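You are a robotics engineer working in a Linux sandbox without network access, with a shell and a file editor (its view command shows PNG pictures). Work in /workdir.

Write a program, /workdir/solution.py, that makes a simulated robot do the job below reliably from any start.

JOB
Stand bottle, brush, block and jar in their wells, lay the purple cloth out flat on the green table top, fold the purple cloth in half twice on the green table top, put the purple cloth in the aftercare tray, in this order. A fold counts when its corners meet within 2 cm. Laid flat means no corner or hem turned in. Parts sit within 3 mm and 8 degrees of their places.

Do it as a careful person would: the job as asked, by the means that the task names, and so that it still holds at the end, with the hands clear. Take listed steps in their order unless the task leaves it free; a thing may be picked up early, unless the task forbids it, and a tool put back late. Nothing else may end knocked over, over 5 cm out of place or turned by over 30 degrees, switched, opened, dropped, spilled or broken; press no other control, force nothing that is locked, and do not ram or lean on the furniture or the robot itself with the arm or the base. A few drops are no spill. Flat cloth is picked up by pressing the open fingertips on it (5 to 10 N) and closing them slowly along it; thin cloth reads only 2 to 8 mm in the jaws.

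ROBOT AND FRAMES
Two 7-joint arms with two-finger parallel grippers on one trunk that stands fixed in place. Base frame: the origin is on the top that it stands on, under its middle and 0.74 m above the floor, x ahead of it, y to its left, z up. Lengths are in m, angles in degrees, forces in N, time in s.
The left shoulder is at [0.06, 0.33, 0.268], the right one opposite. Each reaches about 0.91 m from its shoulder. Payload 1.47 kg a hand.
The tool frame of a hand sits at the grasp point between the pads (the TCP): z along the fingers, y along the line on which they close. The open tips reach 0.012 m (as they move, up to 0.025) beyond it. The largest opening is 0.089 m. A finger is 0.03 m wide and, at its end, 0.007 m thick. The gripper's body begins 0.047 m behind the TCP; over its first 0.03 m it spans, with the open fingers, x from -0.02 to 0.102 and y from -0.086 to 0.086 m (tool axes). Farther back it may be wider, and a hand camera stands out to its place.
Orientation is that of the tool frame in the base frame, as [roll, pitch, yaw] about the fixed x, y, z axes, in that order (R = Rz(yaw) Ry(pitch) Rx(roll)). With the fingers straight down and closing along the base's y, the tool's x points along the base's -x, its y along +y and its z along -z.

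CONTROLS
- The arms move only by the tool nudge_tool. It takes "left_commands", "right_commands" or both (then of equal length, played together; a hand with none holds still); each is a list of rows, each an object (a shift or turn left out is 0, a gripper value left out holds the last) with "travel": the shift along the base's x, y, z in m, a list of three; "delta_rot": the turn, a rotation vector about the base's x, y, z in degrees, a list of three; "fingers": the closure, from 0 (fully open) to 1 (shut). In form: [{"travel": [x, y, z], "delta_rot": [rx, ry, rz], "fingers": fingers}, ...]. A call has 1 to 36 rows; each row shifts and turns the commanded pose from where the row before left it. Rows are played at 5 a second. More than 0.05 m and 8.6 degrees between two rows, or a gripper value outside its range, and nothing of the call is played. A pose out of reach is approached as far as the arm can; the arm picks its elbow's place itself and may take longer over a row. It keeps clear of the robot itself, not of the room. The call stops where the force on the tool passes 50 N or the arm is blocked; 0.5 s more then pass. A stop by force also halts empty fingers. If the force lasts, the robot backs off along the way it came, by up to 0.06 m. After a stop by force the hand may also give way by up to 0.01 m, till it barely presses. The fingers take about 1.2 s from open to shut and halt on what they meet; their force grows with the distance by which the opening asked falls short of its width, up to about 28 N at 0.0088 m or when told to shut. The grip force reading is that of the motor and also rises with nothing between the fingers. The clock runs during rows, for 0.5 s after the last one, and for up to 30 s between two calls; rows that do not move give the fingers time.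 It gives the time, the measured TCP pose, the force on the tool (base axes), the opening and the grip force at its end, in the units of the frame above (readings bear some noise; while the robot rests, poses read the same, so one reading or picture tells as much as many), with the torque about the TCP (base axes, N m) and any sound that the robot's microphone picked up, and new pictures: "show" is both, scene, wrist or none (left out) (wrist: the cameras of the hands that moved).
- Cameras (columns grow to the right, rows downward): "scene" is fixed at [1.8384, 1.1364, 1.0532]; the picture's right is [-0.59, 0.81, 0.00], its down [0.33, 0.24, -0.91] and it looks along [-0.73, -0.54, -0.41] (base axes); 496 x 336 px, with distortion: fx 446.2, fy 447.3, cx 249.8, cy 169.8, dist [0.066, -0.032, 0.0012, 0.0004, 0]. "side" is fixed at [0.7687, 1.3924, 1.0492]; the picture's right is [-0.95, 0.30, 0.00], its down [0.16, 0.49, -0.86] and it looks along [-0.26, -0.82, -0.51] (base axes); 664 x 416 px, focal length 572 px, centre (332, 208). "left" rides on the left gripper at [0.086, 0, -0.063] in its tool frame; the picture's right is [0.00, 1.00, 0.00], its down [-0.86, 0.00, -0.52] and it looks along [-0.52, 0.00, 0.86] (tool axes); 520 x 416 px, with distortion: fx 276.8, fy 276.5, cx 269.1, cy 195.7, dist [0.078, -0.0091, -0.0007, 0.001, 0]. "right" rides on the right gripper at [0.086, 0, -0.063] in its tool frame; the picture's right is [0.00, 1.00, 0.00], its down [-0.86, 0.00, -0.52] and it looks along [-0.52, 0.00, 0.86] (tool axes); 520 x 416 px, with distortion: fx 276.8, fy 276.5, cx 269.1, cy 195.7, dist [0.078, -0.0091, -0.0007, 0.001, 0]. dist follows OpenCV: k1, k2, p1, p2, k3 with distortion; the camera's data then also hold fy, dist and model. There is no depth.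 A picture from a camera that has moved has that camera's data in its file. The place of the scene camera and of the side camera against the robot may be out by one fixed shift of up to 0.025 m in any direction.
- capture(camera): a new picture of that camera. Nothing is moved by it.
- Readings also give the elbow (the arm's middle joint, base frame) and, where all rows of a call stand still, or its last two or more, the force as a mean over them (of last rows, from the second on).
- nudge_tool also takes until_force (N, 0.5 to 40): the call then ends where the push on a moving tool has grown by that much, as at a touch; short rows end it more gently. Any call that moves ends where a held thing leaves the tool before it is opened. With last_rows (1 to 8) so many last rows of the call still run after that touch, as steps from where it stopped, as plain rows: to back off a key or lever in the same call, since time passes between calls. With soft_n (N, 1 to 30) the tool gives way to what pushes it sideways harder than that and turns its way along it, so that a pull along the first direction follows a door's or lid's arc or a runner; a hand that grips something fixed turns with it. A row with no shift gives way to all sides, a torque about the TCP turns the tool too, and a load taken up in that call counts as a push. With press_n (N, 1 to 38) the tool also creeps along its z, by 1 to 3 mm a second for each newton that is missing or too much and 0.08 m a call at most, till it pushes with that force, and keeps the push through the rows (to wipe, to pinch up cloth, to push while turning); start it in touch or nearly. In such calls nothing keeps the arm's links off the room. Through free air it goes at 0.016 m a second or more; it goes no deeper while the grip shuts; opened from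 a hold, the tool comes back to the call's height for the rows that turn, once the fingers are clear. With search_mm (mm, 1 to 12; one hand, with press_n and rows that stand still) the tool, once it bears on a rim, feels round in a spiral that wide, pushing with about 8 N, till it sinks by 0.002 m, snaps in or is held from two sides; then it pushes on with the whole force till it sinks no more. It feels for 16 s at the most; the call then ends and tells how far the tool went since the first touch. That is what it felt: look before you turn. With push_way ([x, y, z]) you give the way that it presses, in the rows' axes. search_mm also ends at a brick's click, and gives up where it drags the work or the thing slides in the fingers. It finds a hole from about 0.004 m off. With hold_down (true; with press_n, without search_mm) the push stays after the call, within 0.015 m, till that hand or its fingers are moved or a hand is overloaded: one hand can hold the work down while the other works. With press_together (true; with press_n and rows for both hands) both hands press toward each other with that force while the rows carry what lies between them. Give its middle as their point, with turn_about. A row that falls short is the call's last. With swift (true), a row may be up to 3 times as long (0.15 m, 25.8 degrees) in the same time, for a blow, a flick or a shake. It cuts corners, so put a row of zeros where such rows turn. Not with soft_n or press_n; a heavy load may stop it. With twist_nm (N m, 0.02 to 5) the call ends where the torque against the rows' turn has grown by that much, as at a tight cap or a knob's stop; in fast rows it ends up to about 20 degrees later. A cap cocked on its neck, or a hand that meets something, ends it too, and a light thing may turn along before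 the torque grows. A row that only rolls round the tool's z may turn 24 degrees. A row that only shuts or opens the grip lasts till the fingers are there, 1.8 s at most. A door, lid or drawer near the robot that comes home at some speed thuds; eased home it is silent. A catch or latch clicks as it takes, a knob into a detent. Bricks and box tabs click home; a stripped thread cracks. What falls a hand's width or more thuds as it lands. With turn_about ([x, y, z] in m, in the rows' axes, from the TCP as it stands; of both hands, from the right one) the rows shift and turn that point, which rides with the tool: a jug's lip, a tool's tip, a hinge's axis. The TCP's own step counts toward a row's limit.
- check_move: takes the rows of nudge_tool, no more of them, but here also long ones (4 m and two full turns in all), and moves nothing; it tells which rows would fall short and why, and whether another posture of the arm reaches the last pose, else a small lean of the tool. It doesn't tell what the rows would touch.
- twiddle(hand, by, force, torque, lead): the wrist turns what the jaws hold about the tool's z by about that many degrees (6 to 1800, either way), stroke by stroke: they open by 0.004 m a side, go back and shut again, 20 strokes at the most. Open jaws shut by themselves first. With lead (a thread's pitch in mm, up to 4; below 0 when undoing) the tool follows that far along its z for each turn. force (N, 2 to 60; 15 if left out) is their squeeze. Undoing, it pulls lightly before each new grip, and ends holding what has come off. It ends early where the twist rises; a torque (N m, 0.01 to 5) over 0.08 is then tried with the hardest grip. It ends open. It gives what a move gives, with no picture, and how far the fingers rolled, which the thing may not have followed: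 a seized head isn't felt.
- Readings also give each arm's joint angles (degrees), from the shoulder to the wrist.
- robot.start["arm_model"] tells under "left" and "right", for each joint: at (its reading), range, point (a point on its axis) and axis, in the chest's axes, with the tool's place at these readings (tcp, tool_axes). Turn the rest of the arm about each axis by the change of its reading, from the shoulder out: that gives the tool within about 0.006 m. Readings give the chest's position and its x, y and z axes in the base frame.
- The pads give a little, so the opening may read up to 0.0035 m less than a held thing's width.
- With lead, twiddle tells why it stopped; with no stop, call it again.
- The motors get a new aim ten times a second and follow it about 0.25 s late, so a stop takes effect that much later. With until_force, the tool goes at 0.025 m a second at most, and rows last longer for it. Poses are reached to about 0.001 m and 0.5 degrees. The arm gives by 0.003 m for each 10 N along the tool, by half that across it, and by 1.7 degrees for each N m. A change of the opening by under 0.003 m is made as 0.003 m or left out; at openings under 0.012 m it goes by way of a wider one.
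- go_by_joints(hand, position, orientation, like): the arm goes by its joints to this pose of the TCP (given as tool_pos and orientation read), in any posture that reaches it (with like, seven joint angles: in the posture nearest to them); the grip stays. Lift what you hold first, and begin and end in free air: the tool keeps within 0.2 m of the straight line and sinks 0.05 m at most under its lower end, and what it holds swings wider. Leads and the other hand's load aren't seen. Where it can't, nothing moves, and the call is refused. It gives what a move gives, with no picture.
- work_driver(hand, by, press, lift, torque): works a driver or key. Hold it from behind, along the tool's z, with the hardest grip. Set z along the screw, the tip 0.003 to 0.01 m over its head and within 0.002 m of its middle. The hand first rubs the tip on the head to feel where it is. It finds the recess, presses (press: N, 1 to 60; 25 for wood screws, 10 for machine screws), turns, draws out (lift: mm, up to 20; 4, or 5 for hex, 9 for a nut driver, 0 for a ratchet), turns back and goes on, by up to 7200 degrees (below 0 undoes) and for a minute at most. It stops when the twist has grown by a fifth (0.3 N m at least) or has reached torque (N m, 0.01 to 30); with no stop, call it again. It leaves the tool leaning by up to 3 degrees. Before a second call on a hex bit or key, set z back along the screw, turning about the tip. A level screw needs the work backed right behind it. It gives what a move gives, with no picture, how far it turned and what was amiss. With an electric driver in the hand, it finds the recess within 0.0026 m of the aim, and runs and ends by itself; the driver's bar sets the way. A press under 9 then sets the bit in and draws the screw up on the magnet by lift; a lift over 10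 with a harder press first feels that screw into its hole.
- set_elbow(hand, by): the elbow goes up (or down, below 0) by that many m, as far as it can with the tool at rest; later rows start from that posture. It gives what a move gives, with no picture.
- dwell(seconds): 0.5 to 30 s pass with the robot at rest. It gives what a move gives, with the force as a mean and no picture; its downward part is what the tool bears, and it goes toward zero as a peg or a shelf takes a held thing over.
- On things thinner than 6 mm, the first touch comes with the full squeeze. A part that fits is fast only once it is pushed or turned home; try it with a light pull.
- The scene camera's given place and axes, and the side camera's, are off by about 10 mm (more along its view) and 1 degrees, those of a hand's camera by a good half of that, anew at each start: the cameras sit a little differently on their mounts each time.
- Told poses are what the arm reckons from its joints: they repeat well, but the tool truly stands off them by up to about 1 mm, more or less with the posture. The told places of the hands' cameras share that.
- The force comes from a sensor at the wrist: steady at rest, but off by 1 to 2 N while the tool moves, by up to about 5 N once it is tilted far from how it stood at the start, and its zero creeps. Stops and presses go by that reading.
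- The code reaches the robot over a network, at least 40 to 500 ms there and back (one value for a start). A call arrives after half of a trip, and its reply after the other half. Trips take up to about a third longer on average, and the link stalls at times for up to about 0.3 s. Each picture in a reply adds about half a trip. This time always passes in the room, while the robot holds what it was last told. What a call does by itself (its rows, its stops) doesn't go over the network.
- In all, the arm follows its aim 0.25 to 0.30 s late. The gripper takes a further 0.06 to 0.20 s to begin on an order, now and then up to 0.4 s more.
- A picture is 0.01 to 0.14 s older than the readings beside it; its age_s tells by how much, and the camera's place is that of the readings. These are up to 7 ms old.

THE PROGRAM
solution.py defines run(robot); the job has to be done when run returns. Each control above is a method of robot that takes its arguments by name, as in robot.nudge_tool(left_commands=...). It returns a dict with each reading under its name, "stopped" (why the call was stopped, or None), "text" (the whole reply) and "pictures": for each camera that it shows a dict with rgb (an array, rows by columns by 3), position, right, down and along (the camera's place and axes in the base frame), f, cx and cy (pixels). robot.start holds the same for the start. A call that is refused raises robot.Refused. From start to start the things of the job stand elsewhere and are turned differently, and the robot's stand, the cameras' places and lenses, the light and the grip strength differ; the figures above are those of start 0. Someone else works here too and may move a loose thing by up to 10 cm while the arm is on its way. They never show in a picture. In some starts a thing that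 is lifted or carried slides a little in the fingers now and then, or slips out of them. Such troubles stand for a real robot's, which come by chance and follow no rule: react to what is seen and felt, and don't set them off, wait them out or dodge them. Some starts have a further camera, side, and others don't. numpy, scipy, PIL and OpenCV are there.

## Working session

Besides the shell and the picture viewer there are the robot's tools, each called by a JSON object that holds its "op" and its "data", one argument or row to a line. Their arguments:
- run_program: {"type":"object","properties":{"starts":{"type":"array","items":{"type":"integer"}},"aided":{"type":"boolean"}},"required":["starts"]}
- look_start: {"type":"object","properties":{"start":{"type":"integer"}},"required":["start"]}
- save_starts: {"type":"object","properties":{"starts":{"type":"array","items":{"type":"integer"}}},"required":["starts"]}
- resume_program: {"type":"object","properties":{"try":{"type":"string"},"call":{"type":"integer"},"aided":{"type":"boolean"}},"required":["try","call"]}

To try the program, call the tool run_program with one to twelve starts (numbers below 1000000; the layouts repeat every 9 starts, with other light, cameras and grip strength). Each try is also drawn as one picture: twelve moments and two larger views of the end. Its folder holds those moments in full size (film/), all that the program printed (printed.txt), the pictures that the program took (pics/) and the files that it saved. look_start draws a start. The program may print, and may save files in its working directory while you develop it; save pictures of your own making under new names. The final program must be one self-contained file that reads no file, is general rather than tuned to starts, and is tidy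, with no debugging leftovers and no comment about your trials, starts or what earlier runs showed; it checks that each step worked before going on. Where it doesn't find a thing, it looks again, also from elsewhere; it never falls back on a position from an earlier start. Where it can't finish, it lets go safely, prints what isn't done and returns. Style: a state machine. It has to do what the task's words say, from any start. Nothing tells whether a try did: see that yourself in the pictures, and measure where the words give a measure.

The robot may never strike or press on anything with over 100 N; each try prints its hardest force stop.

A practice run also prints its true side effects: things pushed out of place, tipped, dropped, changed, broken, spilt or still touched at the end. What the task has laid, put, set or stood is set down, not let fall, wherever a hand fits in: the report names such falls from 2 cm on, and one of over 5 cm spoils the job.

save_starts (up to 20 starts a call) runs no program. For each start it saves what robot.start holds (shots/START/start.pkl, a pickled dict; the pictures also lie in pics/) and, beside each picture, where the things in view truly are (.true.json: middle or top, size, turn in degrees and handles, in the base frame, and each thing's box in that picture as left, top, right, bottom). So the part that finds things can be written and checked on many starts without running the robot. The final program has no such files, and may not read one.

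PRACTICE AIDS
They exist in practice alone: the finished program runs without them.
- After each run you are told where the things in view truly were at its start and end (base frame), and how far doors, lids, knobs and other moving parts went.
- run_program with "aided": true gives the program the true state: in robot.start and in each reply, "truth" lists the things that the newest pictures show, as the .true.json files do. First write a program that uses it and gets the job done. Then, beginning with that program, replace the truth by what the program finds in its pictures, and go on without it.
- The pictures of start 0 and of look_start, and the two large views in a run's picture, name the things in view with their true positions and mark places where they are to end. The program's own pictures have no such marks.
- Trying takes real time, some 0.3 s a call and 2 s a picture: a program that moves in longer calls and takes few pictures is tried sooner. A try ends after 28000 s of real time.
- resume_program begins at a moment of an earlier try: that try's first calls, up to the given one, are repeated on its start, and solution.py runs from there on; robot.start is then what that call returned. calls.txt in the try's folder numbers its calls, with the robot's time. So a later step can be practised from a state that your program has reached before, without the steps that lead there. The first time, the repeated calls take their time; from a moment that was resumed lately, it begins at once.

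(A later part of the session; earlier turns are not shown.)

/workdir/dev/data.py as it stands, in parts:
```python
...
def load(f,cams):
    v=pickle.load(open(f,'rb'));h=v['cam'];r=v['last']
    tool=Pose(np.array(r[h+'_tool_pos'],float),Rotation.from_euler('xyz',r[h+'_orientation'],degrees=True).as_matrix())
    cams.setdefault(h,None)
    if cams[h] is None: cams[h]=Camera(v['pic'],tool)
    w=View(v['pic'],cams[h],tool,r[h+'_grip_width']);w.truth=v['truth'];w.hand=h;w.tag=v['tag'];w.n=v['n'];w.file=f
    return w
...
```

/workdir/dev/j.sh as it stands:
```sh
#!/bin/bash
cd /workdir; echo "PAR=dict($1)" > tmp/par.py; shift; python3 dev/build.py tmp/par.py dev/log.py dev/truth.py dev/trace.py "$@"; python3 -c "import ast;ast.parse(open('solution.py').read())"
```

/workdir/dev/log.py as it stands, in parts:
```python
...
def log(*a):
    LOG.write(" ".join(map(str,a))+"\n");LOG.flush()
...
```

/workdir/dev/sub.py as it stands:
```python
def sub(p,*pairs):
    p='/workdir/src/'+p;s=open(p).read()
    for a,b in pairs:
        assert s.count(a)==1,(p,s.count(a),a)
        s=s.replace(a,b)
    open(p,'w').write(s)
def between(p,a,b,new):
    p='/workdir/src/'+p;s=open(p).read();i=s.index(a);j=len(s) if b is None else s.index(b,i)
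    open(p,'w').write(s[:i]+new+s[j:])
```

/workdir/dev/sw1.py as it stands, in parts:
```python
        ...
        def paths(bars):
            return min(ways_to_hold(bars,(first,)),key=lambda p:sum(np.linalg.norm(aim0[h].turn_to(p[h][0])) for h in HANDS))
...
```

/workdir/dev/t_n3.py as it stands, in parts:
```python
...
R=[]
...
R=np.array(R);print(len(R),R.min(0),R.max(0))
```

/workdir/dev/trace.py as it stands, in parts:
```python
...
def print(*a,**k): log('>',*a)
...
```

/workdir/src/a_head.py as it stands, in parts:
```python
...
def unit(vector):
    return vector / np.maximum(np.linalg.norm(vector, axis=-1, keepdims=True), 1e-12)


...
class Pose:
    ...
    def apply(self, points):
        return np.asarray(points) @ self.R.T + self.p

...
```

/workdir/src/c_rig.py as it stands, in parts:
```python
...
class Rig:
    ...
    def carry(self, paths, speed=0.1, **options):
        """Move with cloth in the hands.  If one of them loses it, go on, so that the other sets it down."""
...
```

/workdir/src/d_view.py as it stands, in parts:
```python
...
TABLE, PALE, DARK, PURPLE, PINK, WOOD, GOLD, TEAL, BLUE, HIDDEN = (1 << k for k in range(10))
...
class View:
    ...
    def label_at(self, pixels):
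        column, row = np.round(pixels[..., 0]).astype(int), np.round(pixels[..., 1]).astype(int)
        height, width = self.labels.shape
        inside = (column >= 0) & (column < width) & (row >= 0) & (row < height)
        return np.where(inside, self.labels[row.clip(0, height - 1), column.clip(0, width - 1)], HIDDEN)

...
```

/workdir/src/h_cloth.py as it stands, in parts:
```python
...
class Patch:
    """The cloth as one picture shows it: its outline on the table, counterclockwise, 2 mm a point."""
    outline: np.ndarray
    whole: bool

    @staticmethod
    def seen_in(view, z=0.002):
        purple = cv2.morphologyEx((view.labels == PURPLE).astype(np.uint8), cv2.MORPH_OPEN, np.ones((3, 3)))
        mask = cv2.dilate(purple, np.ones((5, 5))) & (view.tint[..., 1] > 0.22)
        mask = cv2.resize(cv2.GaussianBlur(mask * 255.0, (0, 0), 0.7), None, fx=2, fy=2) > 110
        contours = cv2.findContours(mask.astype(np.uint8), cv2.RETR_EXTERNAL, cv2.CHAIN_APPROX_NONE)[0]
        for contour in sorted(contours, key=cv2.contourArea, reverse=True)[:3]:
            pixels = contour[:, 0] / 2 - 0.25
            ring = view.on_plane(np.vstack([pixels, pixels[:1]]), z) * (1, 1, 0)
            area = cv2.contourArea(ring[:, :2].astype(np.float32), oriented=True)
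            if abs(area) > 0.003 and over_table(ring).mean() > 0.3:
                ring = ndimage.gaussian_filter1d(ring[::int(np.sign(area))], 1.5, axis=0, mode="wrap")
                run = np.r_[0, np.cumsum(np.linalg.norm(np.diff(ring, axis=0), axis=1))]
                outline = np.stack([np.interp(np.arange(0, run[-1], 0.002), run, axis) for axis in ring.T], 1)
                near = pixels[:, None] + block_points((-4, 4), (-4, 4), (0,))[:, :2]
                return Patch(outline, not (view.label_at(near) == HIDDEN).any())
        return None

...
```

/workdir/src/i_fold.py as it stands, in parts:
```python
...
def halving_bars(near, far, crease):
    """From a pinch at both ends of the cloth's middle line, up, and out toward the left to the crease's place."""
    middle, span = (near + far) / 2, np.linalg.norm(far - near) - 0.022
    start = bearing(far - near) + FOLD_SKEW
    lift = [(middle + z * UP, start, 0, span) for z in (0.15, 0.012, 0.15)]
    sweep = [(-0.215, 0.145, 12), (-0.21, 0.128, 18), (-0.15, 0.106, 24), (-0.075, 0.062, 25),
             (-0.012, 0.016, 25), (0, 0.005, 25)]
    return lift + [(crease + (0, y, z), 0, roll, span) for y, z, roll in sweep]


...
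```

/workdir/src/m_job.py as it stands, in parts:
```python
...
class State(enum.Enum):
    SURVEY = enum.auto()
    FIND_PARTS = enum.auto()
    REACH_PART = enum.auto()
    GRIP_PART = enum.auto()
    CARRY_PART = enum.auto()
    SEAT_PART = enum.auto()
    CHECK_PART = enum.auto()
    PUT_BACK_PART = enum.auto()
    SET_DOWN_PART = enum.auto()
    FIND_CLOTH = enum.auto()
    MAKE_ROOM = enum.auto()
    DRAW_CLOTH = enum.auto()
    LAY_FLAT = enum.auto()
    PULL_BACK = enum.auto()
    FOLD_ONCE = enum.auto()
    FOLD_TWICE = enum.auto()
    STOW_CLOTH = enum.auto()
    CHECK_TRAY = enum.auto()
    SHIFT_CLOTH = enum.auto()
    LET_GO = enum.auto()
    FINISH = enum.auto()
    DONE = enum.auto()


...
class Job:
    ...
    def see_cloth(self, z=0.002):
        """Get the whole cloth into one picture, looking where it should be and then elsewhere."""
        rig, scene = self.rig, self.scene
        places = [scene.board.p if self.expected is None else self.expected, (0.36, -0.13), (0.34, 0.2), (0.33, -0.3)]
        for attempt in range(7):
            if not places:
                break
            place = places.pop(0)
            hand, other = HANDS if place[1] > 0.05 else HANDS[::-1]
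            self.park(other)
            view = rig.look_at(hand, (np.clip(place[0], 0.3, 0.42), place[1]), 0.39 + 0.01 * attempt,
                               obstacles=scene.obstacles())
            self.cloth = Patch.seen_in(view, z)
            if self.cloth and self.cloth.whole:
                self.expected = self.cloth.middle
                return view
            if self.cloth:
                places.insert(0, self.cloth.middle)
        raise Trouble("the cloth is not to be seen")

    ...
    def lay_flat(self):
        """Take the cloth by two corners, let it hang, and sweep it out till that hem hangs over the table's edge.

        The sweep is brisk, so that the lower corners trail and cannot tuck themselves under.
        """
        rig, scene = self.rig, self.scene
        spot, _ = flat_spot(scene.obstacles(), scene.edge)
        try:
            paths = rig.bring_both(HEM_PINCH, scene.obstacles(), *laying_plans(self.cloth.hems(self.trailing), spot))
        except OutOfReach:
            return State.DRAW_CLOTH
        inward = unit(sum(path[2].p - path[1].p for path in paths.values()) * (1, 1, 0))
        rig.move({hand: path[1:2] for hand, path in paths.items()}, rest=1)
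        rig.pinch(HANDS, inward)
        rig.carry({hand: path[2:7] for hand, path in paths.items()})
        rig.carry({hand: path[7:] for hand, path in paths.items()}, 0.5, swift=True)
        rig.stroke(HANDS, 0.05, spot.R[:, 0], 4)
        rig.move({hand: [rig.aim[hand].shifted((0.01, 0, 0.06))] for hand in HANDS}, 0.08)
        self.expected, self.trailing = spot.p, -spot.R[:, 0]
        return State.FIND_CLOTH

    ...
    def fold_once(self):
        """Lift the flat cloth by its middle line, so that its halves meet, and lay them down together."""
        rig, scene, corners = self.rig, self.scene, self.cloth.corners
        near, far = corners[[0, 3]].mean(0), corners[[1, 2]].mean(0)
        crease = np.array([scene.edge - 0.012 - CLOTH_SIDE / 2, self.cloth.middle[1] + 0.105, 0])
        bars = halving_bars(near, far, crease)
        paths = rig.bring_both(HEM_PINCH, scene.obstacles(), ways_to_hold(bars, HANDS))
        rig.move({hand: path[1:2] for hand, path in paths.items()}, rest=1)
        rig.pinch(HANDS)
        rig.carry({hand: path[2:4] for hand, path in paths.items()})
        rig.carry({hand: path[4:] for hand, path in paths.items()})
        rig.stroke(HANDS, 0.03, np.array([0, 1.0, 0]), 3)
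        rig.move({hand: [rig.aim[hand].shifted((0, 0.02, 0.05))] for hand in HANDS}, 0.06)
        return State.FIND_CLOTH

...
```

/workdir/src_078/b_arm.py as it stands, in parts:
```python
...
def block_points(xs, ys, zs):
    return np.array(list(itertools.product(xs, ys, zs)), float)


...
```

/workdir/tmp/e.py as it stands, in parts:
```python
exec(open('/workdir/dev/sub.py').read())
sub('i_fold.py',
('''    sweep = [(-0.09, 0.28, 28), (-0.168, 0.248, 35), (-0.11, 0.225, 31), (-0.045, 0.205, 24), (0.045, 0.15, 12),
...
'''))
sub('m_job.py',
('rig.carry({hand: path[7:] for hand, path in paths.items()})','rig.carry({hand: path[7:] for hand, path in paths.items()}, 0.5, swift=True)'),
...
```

```bash
cd /workdir && python3 - <<'E'
exec(open('dev/sub.py').read())
between('i_fold.py','    sweep = [(-0.215, 0.145, 12)','    return lift + [(crease','''    sweep = [(-0.215, 0.145, 12), (-0.215, 0.136, 20), (-0.135, 0.112, 24), (-0.07, 0.064, 25), (-0.032, 0.032, 25),
             (-0.012, 0.016, 25), (-0.004, 0.009, 25), (0, 0.005, 25)]
''')
sub('m_job.py',('''        rig.carry({hand: path[2:4] for hand, path in paths.items()})
        rig.carry({hand: path[4:] for hand, path in paths.items()})
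''','''        rig.carry({hand: path[2:5] for hand, path in paths.items()})
        rig.carry({hand: path[5:] for hand, path in paths.items()}, 0.5, swift=True)
'''),('so that its halves meet, and lay them down together."""','so that its halves meet, and sweep them out together."""'))
import glob,collections
C=collections.Counter()
for f in sorted(glob.glob('runs/0[89][05]_*/log.txt')):
    prev=None;n=0;cur=None
    for l in open(f):
        if l.startswith('STATE'):
            if cur=='FIND_CLOTH': C[prev,n]+=1
            if cur and cur!='FIND_CLOTH': prev=cur
            cur=l.split()[1];n=0
        if 'capture' in l: n+=1
print(sorted(C.items()))
E
cat src/d_view.py src/l_scene.py
```

```text
# ---------------------------------------------------------------- pictures

# Colours, as bits so that they can be joined, and their log(R/G), log(B/G) against the table's.
TABLE, PALE, DARK, PURPLE, PINK, WOOD, GOLD, TEAL, BLUE, HIDDEN = (1 << k for k in range(10))
GREY = PALE | DARK
TINTS = ((TABLE, (0.0, 0.0)), (TABLE, (-0.1, -0.04)), (PALE, (0.15, 0.04)), (PALE, (0.13, 0.16)),
         (PURPLE, (0.38, 0.47)), (PINK, (0.54, 0.2)), (WOOD, (0.39, -0.27)), (WOOD, (0.6, -0.55)),
         (GOLD, (0.2, -0.4)), (GOLD, (0.35, -0.9)), (TEAL, (-0.45, 0.15)), (BLUE, (0.0, 0.27)))


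class Camera:
    """A hand's camera: its told seat in the tool frame, the correction to it, and the table's tint."""

    def __init__(self, picture, tool):
        axes = np.array([picture["right"], picture["down"], picture["along"]], float).T
        told = Pose(np.array(picture["position"], float), Rotation.from_matrix(axes).as_matrix())
        self.seat = tool.inverse() @ told
        self.mount = np.zeros(6)
        self.tint = None

    def over(self, point, height, yaw, tilt=31.0):
        """The hand pose that shows the point clear of the fingers, from `height` above the table."""
        R = hand_axes(yaw, tilt)
        along = R @ self.seat.R @ (0, -0.17, 1)
        return Pose(at_height(point, 0) + along * height / along[2] - R @ self.seat.p, R)


class View:
    """A hand camera's picture, with a colour label for each pixel."""

    def __init__(self, picture, camera, tool, opening):
        self.rgb = np.asarray(picture["rgb"])
        self.camera, self.tool, self.opening = camera, tool, opening
        self.focal = np.array([picture["f"], picture.get("fy", picture["f"])], float)
        self.centre = np.array([picture["cx"], picture["cy"]], float)
        self.lens = np.array(picture.get("dist", [0.0] * 5), float)
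        self.smooth = cv2.GaussianBlur(self.rgb.astype(np.float32), (0, 0), 0.8)
        self.tint, self.colour, fingers = self.colours()
        self.labels = np.where(fingers, HIDDEN, self.colour)

    @property
    def pose(self):
        return self.tool @ self.camera.seat.nudged(self.camera.mount)

    def project(self, points):
        local = self.pose.local(points)
        depth = np.maximum(local[..., 2], 1e-3)
        x, y = np.clip(local[..., 0] / depth, -9, 9), np.clip(local[..., 1] / depth, -9, 9)
        k1, k2, p1, p2, k3 = self.lens
        r2 = x * x + y * y
        near = np.minimum(r2, 2.0)
        gain = 1 + near * (k1 + near * (k2 + near * k3))
        bent = np.stack([x * gain + 2 * p1 * x * y + p2 * (r2 + 2 * x * x),
                         y * gain + p1 * (r2 + 2 * y * y) + 2 * p2 * x * y], -1)
        return bent * self.focal + self.centre

    def on_plane(self, pixels, z):
        """Where the rays through these pixels meet the level plane at height z."""
        matrix = np.array([[self.focal[0], 0, self.centre[0]], [0, self.focal[1], self.centre[1]], UP])
        flat = cv2.undistortPoints(np.asarray(pixels, float).reshape(-1, 1, 2), matrix, self.lens)[:, 0]
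        rays = np.c_[flat, np.ones(len(flat))] @ self.pose.R.T
        return self.pose.p + rays * ((z - self.pose.p[2]) / np.minimum(rays[:, 2], -1e-3))[:, None]

    def label_at(self, pixels):
        column, row = np.round(pixels[..., 0]).astype(int), np.round(pixels[..., 1]).astype(int)
        height, width = self.labels.shape
        inside = (column >= 0) & (column < width) & (row >= 0) & (row < height)
        return np.where(inside, self.labels[row.clip(0, height - 1), column.clip(0, width - 1)], HIDDEN)

    def without(self, bodies):
        """This view with the convex bodies, each given by points, counted as hiding what is behind."""
        hidden = np.zeros(self.labels.shape, np.uint8)
        for points in bodies:
            points = points[self.pose.local(points)[:, 2] > 0.01]
            if len(points):
                cv2.fillConvexPoly(hidden, cv2.convexHull(self.project(points).astype(np.int32)), 1)
        view = copy.copy(self)
        view.labels = np.where(cv2.dilate(hidden, np.ones((5, 5))) > 0, HIDDEN, self.labels)
        return view

    def between_fingers(self):
        """This view for a thing in the hand, which the fingers do not hide."""
        view = copy.copy(self)
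        view.labels = self.colour
        return view

    def colours(self):
        logs = np.log(self.smooth + 6)
        tint, light = logs[..., (0, 2)] - logs[..., 1:2], logs[..., 1]
        if self.camera.tint is None:
            self.camera.tint = self.table_tint(tint, light)
        tint = tint - self.camera.tint
        nearest = np.argmin([((tint - typical) ** 2).sum(-1) for _, typical in TINTS], 0)
        labels = np.array([label for label, _ in TINTS])[nearest]
        labels[(labels == TABLE) & (self.smooth[..., 0] > 246)] = PALE
        lit = (labels == TABLE) & (light > np.median(light) - 0.6)
        usual = np.median(light[lit]) if lit.mean() > 0.02 else np.median(light)
        slate = np.linalg.norm(tint - (0.13, 0.16), axis=-1) < 0.07
        labels[(labels == PALE) & (light < usual - np.where(slate, 0.35, 0.7))] = DARK
        labels[(labels & (PINK | PURPLE) > 0) & (light < usual - 0.9) & (tint.sum(-1) < 0.65)] = DARK
        return tint, labels, self.fingers(light < usual - 1.0)

    def table_tint(self, tint, light):
        """The greenest common tint among the bright pixels that show the table's plane."""
        grid = block_points(np.linspace(*TABLE_X, 70), np.linspace(*TABLE_Y, 90), (0,))
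        column, row = np.round(self.project(grid)).astype(int).T
        seen = (column >= 0) & (column < light.shape[1]) & (row >= 0) & (row < light.shape[0])
        samples = tint[row[seen], column[seen]][light[row[seen], column[seen]] > np.median(light) - 0.3]
        usual = np.median(samples[samples[:, 0] <= np.percentile(samples[:, 0], 25)], 0)
        for reach in (0.1, 0.07, 0.07):
            usual = np.median(samples[np.linalg.norm(samples - usual, axis=1) < reach], 0)
        return usual

    def fingers(self, black):
        """The pixels that the hand's own fingers hide."""
        half, tip = self.opening / 2, tip_reach(self.opening)
        zone = np.zeros(black.shape, np.uint8)
        for side in (-1, 1):
            pad = block_points((-0.016, 0.016), (half, half + 0.009), (tip,))
            root = block_points((-0.016, 0.016), (half, half + 0.035), (tip - 0.04, tip - 0.07))
            corners = self.project(self.tool.apply(np.vstack([pad, root]) * (1, side, 1)))
            cv2.fillConvexPoly(zone, cv2.convexHull(corners.astype(np.int32)), 1)
        core = cv2.erode(zone, np.ones((25, 25))) > 0
        rim = (cv2.dilate(zone, np.ones((31, 31))) > 0) & black
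        return cv2.dilate((core | rim).astype(np.uint8), np.ones((7, 7))) > 0


# ---------------------------------------------------------------- what stands where

class Scene:
    """Where the trays and the parts were last seen."""

    def __init__(self):
        self.tray = self.board = None
        self.edge = TABLE_X[1]
        self.loose = {}
        self.seated = set()

    def parts(self):
        return {**self.loose, **{part: part.seat(self.tray) for part in self.seated}}

    def obstacles(self, but=None):
        boxes = (Tray.boxes(self.tray) if self.tray else []) + ([Box(self.board, WoodenTray.size)] if self.board else [])
        return boxes + [part.box(pose) for part, pose in self.parts().items() if part is not but]

    def in_compartment(self, points, play):
        return np.abs(self.tray.local(points)[:, :2] - (Tray.compartment_x, 0)).max() < 0.092 + play

    def clear_of_parts(self, views, but=None, also=()):
        bodies = [pose.apply(part.corners) for part, pose in self.parts().items() if part is not but]
        return [view.without(bodies + list(also)) for view in views]

    def of_held(self, view, part):
        """The view as it shows a part in the hand: only parts that stand before it hide it."""
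        def away(pose):
            return np.linalg.norm((pose.p - view.pose.p)[:2])

        return view.between_fingers().without([pose.apply(other.corners) for other, pose in self.parts().items()
                                               if other is not part and away(pose) < away(view.tool)])

    def update_tray(self, views, also=()):
        """Refit the aftercare tray, or find it anew; say whether it was seen."""
        clear = self.clear_of_parts(views, also=also)
        fit = fit_outline(clear, Tray, self.tray, reaches=(10, 6, 3, 2))
        at_any_depth = fit_outline(clear, Tray, fit.pose, (0.002, 0.002, 0.002, 0, 0, 1), (3, 2))
        if not (max(fit.support, at_any_depth.support) > 0.6 and fit.count > 50):
            pose, match = Tray.search(views)
            fit = match > 0.5 and fit_outline(views, Tray, pose, reaches=(12, 8, 5, 3, 2))
            if not (fit and fit.support > 0.6 and fit.count > 120):
                return False
        self.tray = fit.pose
        return True

    def update_board(self, views):
        pose, match = WoodenTray.search(views)
        fit = match > 0.7 and fit_outline(views, WoodenTray, pose, reaches=(10, 6, 3, 2))
        if fit and fit.support > 0.75 and fit.count > 80:
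            self.board = fit.pose

    def update_edge(self, views):
        fit = fit_outline(views, TableEdge, Pose(np.array([self.edge, -0.13, 0]), np.eye(3)),
                          (0.01, 0, 0, 0, 0, 0), (16, 8, 4, 2))
        print('edge', fit.support, fit.count, fit.pose.p[0])
        if fit.support > 0.7 and fit.count > 25:
            self.edge = fit.pose.p[0]

    def sits_in_well(self, views, part):
        """Whether the views show the part standing on the floor of its well."""
        seat, proud = part.seat(self.tray), Tray.insert_top
        fit = fit_outline(views, Portion(part, low=(-1, -1, proud)), seat, (0.002, 0.002, 0.003, 0, 0, 2), (4, 3, 2))
        match = part.skin.above(proud).match(views, seat.p[None], seat.R[None], unseen=0.5)[0]
        print('sits', part.name, round(fit.support, 2), round(match, 2), (fit.pose.p - seat.p).round(4))
        convincing = min(match, fit.support) > 0.4 and (part in self.seated or match + fit.support > 1.3)
        return convincing and (np.abs(fit.pose.p - seat.p) < (0.005, 0.005, 0.011)).all()

    def find_part(self, views, part):
        """Look for a loose part where it was, standing, lying and leaning; note and return its pose."""
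        others = [pose.apply(other.corners) for other, pose in self.parts().items() if other is not part]
        views = [view.without(others + [self.board.apply(WoodenTray.body)]) for view in views]

        def over(low, high, half):
            return lambda p: (np.abs(self.tray.local(p)[:, :2] - ((low + high) / 2, 0)) < ((high - low) / 2, half)).all(1)

        floors = ((0.0, lambda p: over_table(p) & ~over(-0.115, 0.115, 0.085)(p)),
                  (Tray.floor, over(-0.065, 0.13, 0.1)), (Tray.insert_top, over(-0.145, -0.045, 0.11)))
        best = max(part.rated(views, self.loose.get(part), -0.1), part.search(views, *floors[0]), key=rating)
        if best[0] < 1.5:
            found = [part.search(views, *floor) for floor in floors[1:]]
            found += [part.search(views, *floor, lying=True) for floor in floors]
            best = max(best, *found, key=rating)
        if best[0] < 1.65 and len(views) > 1 and not (best[0] > 1.4 and stands(best[1])):
            merit, pose = part.search_leaning(views)
            if pose and min(box.distance(pose.apply(part.corners)).min() for box in self.obstacles(part)) < 0.01:
                best = max(best, (merit, pose), key=rating)
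        print('found', part.name, best[0], best[1] and (part.middle(best[1]), best[1].R[:, 2]))
        if best[1]:
            self.loose[part] = best[1]
        return best[1]

    def update_wells(self, views):
        self.seated = {part for part in PARTS if self.sits_in_well(views, part)}
        self.loose = {}

    def find_parts(self, views):
        """Find the loose parts, those of unique colour first; return the ones not seen."""
        self.loose = {}
        bottle, brush, block, jar = PARTS
        return [part for part in (bottle, block, jar, brush)
                if part not in self.seated and not self.find_part(views, part)]

    def well_in_view(self, view, part, held):
        """The part's seat, by the edges round its well, where the camera's errors are the held part's."""
        middle = np.array([Tray.wells_x, part.well_y, Tray.insert_top])
        views = self.clear_of_parts([view], also=[held.apply(part.corners)])
        near = Portion(Tray, middle - (0.04, 0.05, 0.01), middle + (0.04, 0.05, 0.002))
        fit = fit_outline(views, near, self.tray, (0.001, 0.001, 0, 0, 0, 0), (3, 2))
        print('well', round(fit.support, 2), fit.count, fit.pose.p - self.tray.p)
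        return part.seat(fit.pose if fit.support > 0.6 else self.tray)


def pose_in_hand(view, part, expected):
    """The held part's pose in the tool frame, free to have slid or turned between the pads."""
    level = hand_axes(bearing(view.tool.R[:, 1]) - 90)
    fits = [fit_outline([view], part, view.tool @ expected,
                        (0.003, 0.0005, 0.006, 0, 4, 0), reaches, level)
            for reaches in ((6, 4, 2), (30, 20, 12, 7, 4, 2))]
    print('in hand', [round(fit.support, 2) for fit in fits])
    best = fits[1] if fits[1].support > fits[0].support + 0.1 else fits[0]
    return view.tool.inverse() @ best.pose if best.support > 0.62 else expected


def foot_in_view(view, part, expected):
    """The held part's pose, shifted sideways till its foot lies on the picture's edges."""
    fit = fit_outline([view], Portion(part, high=(1, 1, 0.02)), expected,
                      (0.0015, 0.0015, 0, 0, 0, 0), (6, 4, 2))
    print('foot', round(fit.support, 2), fit.count, fit.pose.p - expected.p)
    return fit.pose if fit.support > 0.6 else expected

Traceback (most recent call last):
  File "<stdin>", line 20, in <module>
TypeError: '<' not supported between instances of 'str' and 'NoneType'
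```

```bash
cd /workdir && cat > dev/looks.py <<'E'
import glob,collections,sys
C=collections.defaultdict(collections.Counter)
for f in sorted(glob.glob('runs/*/log.txt')):
    if f[5:8] not in sys.argv[1:]: continue
    prev=None;n=0;cur=None
    for l in open(f):
        if l.startswith('STATE'):
            if cur in('FIND_CLOTH','CHECK_TRAY'): C[cur[:4]+' after '+str(prev)][n]+=1
            if cur and cur!='FIND_CLOTH': prev=cur
            cur=l.split()[1];n=0
        if 'capture' in l: n+=1
for k,c in C.items(): print(k,sorted(c.items()))
E
python3 dev/looks.py 085 090; python3 - <<'E'
import glob,pickle,cv2,numpy as np
ims=[]
for n in (17,21,27,29):
    d=pickle.load(open('runs/091_start99/v%03d_right.pkl'%n,'rb'))
    im=np.ascontiguousarray(np.asarray(d['pic']['rgb'])[...,::-1]);im=cv2.resize(im,None,fx=0.6,fy=0.6);cv2.putText(im,'#%d'%d['n'],(3,14),0,0.5,(0,255,255),1);ims.append(im);print(d['last']['right_tool_pos'],d['last']['right_orientation'])
cv2.imwrite('tmp/m.png',np.hstack(ims))
E
```

```text
FIND after FIND_PARTS [(1, 6), (2, 18)]
FIND after DRAW_CLOTH [(1, 24)]
FIND after LAY_FLAT [(1, 12), (2, 20)]
FIND after PULL_BACK [(1, 6), (2, 2), (3, 11), (4, 11), (5, 2)]
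FIND after FOLD_ONCE [(1, 21), (2, 2)]
FIND after SHIFT_CLOTH [(1, 45), (2, 1)]
FIND after FOLD_TWICE [(1, 23)]
CHEC after STOW_CLOTH [(2, 23)]
FIND after LET_GO [(1, 1), (2, 2)]
FIND after MAKE_ROOM [(1, 7)]
[0.3344, -0.1085, 0.3002] [-180.0, -19.9, -30.3]
[0.3327, -0.1072, 0.3204] [-179.9, -19.8, -30.3]
[0.3336, -0.1081, 0.3506] [-179.9, -19.9, -30.3]
[0.3341, -0.1077, 0.3602] [-179.9, -19.8, -30.3]
```

View /workdir/tmp/m.png

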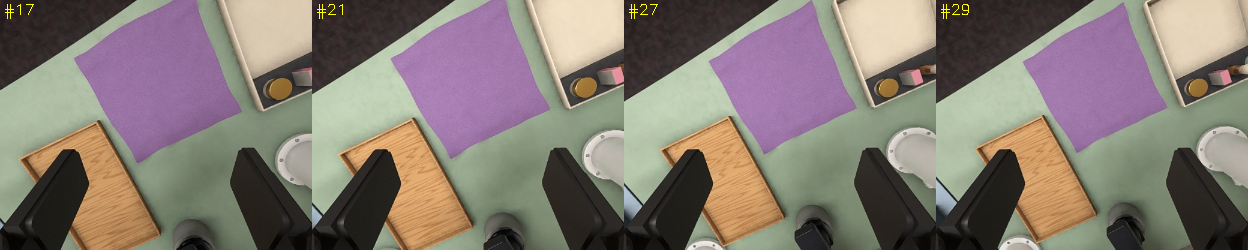

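```bash
cd /workdir && python3 - <<'E'
exec(open('dev/sub.py').read())
sub('h_cloth.py',('''    """The cloth as one picture shows it: its outline on the table, counterclockwise, 2 mm a point."""
    outline: np.ndarray
    whole: bool
''','''    """The cloth as one picture shows it."""
    outline: np.ndarray  # on the table, counterclockwise, 2 mm a point
    cut: np.ndarray  # the points where it runs out of sight
'''),('''                ring = ndimage.gaussian_filter1d(ring[::int''','''                near = pixels[:, None] + block_points((-4, 4), (-4, 4), (0,))[:, :2]
                cut = ring[:-1][(view.label_at(near) == HIDDEN).any(1)]
                ring = ndimage.gaussian_filter1d(ring[::int'''),('''                near = pixels[:, None] + block_points((-4, 4), (-4, 4), (0,))[:, :2]
                return Patch(outline, not (view.label_at(near) == HIDDEN).any())
''','''                return Patch(outline, cut)
'''))
sub('m_job.py',('0.39 + 0.01 * attempt','0.39 + 0.015 * attempt'),('''            self.cloth = Patch.seen_in(view, z)
            if self.cloth and self.cloth.whole:
                self.expected = self.cloth.middle
                return view
            if self.cloth:
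                places.insert(0, self.cloth.middle)
''','''            self.cloth = cloth = Patch.seen_in(view, z)
            if cloth and not len(cloth.cut):
                self.expected = cloth.middle
                return view
            if cloth:
                places.insert(0, cloth.middle + 0.025 * unit(cloth.cut.mean(0) - cloth.middle))
'''),("self.expected, self.trailing = spot.p, -spot.R[:, 0]","self.expected, self.trailing = spot.apply((0.03, 0, 0)), -spot.R[:, 0]"))
E
grep -n "whole" src/*.py dev/*.py | grep -v '"""' | head; dev/j.sh "begin='FIND_CLOTH',at=(0.42,-0.13,0),stop=('STOW_CLOTH',)"
```

```text
src/i_fold.py:108:    Where the near hem is not whole, they press on the nearest stretch of cloth that is wide enough.
```

{"op": "resume_program", "data": {
  "try": "090_start99",
  "call": 128,
  "aided": true
}}

```text
start 99: the program ran to its end; ended at 491 s after 77 calls; force stops 0; side effects: none; picture: runs/097_start99/film.png
truly, at the start (base frame, m): aftercare tray middle [0.339, -0.394, 0.014], turned 86.0 degrees; chain wash bottle middle [0.187, -0.213, 0.04], turned 103.0 degrees; chain brush middle [0.267, -0.153, 0.038], turned 98.0 degrees; buffing block middle [0.357, -0.254, 0.03], turned 100.0 degrees; polish jar middle [0.466, -0.194, 0.021], turned 91.0 degrees; purple cloth middle [0.341, 0.231, 0.013], its own corners [[0.457, 0.168, 0.001], [0.467, 0.327, 0.003], [0.196, 0.3, 0.001], [0.206, 0.143, 0.007]], 62% lying open; green table top top [0.185, -0.073, 0.0], turned -90.0 degrees; aftercare tray top [0.371, -0.396, 0.004], turned -94.0 degrees; wooden tray middle [0.228, 0.145, 0.009], turned 85.0 degrees
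truly, at the end (base frame, m): aftercare tray middle [0.338, -0.395, 0.014], turned 85.0 degrees; chain wash bottle middle [0.24, -0.454, 0.044], turned 102.0 degrees; chain brush middle [0.244, -0.412, 0.042], turned 78.0 degrees; buffing block middle [0.248, -0.374, 0.034], turned 85.0 degrees; polish jar middle [0.251, -0.327, 0.025], turned 91.0 degrees; purple cloth middle [0.481, -0.09, 0.003], its own corners [[0.413, -0.159, 0.003], [0.41, -0.152, 0.005], [0.42, -0.155, 0.009], [0.415, -0.157, 0.001]], 27% lying open; green table top top [0.185, -0.073, 0.0], turned -90.0 degrees; aftercare tray top [0.37, -0.398, 0.004], turned -95.0 degrees; wooden tray middle [0.228, 0.145, 0.009], turned 85.0 degrees; battery pack middle [0.27, 0.468, 0.025], turned 90.0 degrees; red lead middle [0.385, 0.538, 0.003]; yellow lead middle [0.465, 0.538, 0.003]; lens stand middle [0.269, 0.57, 0.055], turned 90.0 degrees
```

{"op": "resume_program", "data": {
  "try": "090_start97",
  "call": 109,
  "aided": true
}}

```text
start 97: the program ran to its end; ended at 467 s after 99 calls; force stops 0; side effects: none; picture: runs/098_start97/film.png
truly, at the start (base frame, m): aftercare tray middle [0.372, -0.402, 0.014], turned 93.0 degrees; chain wash bottle middle [0.273, -0.257, 0.04], turned 66.0 degrees; chain brush middle [0.23, -0.166, 0.038], turned 57.0 degrees; buffing block middle [0.356, -0.131, 0.03], turned 54.0 degrees; polish jar middle [0.493, -0.118, 0.021], turned 116.0 degrees; purple cloth middle [0.341, 0.233, 0.011], its own corners [[0.443, 0.186, 0.003], [0.467, 0.328, 0.003], [0.196, 0.299, 0.001], [0.204, 0.145, 0.007]], 61% lying open; green table top top [0.185, -0.072, 0.0], turned -90.0 degrees; aftercare tray top [0.404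, -0.4, 0.004], turned -87.0 degrees; wooden tray middle [0.262, 0.129, 0.009], turned 84.0 degrees
truly, at the end (base frame, m): aftercare tray middle [0.372, -0.402, 0.014], turned 93.0 degrees; chain wash bottle middle [0.283, -0.475, 0.044], turned 66.0 degrees; chain brush middle [0.281, -0.432, 0.042], turned 12.0 degrees; buffing block middle [0.279, -0.395, 0.034], turned 92.0 degrees; polish jar middle [0.278, -0.346, 0.025], turned 116.0 degrees; purple cloth middle [0.483, -0.096, 0.004], its own corners [[0.42, -0.168, 0.004], [0.411, -0.159, 0.005], [0.419, -0.162, 0.007], [0.421, -0.163, 0.001]], 28% lying open; green table top top [0.185, -0.072, 0.0], turned -90.0 degrees; aftercare tray top [0.404, -0.401, 0.004], turned -87.0 degrees; wooden tray middle [0.262, 0.129, 0.009], turned 84.0 degrees; battery pack middle [0.27, 0.468, 0.025], turned 90.0 degrees; red lead middle [0.385, 0.538, 0.003]; yellow lead middle [0.465, 0.538, 0.003]; lens stand middle [0.269, 0.57, 0.055], turned 90.0 degrees
```

```bash
cd /workdir && grep -hE "STATE [^F]|STATE FO|TRUE cloth|Trace" runs/09[78]_start9*/log.txt | cut -c1-170; python3 dev/looks.py 097 098
```

```text
> TRUE cloth [[317, -267, 1], [555, -286, -39], [559, -11, -56], [346, -2, 23]] dist [242, 357, 267, 276, 358, 227] {'lies_open': 0.85}
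STATE PULL_BACK 326.2 n 2
> TRUE cloth [[229, -261, 1], [505, -279, 1], [520, -2, 1], [249, 11, 16]] dist [277, 390, 273, 277, 387, 272] {'lies_open': 1.0}
STATE FOLD_ONCE 361.4 n 19
> TRUE cloth [[255, -147, 3], [531, -150, 3], [533, -150, 1], [255, -145, 1]] dist [276, 278, 3, 3, 276, 278] {'lies_open': 0.53}
STATE SHIFT_CLOTH 413.3 n 43
> TRUE cloth [[278, -147, 3], [555, -151, 3], [556, -151, -2], [278, -146, 1]] dist [277, 278, 2, 5, 277, 278] {'lies_open': 0.53}
STATE FOLD_TWICE 433.6 n 54
> TRUE cloth [[272, -145, 3], [270, -138, 5], [279, -141, 9], [274, -143, 1]] dist [8, 10, 3, 10, 8, 10] {'lies_open': 0.28}
STATE SHIFT_CLOTH 472.1 n 67
> TRUE cloth [[413, -159, 3], [410, -152, 5], [420, -155, 9], [415, -157, 1]] dist [8, 10, 3, 11, 8, 10] {'lies_open': 0.27}
STATE STOW_CLOTH 490.9 n 75
> TRUE cloth [[425, -180, 1], [450, 0, 3], [182, -82, 1], [325, -241, 1]] dist [182, 262, 117, 280, 271, 214] {'lies_open': 0.78}
STATE LAY_FLAT 229.6 n 2
> TRUE cloth [[340, -278, 2], [548, -279, -66], [558, -3, -66], [344, -8, 20]] dist [219, 357, 271, 276, 350, 231] {'lies_open': 0.79}
STATE PULL_BACK 273.4 n 19
> TRUE cloth [[249, -283, 2], [525, -286, 1], [527, -7, 2], [251, -8, 10]] dist [276, 392, 275, 279, 390, 276] {'lies_open': 1.0}
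STATE FOLD_ONCE 322.6 n 41
> TRUE cloth [[258, -161, 4], [534, -162, 3], [536, -162, 1], [257, -157, 1]] dist [276, 278, 5, 3, 277, 279] {'lies_open': 0.52}
STATE SHIFT_CLOTH 388.5 n 65
> TRUE cloth [[275, -160, 4], [552, -161, 3], [554, -162, 0], [275, -156, 1]] dist [277, 279, 5, 4, 277, 279] {'lies_open': 0.52}
STATE FOLD_TWICE 405.3 n 73
> TRUE cloth [[273, -159, 4], [265, -150, 5], [272, -153, 7], [274, -155, 1]] dist [12, 7, 5, 8, 11, 7] {'lies_open': 0.27}
STATE SHIFT_CLOTH 446.4 n 89
> TRUE cloth [[420, -168, 4], [411, -159, 5], [419, -162, 7], [421, -163, 1]] dist [13, 7, 6, 9, 11, 6] {'lies_open': 0.28}
STATE STOW_CLOTH 465.9 n 97
FIND after None [(1, 2)]
FIND after PULL_BACK [(1, 1), (2, 1)]
FIND after FOLD_ONCE [(1, 2)]
FIND after SHIFT_CLOTH [(1, 3), (2, 1)]
FIND after FOLD_TWICE [(1, 2)]
FIND after LAY_FLAT [(1, 1)]
```

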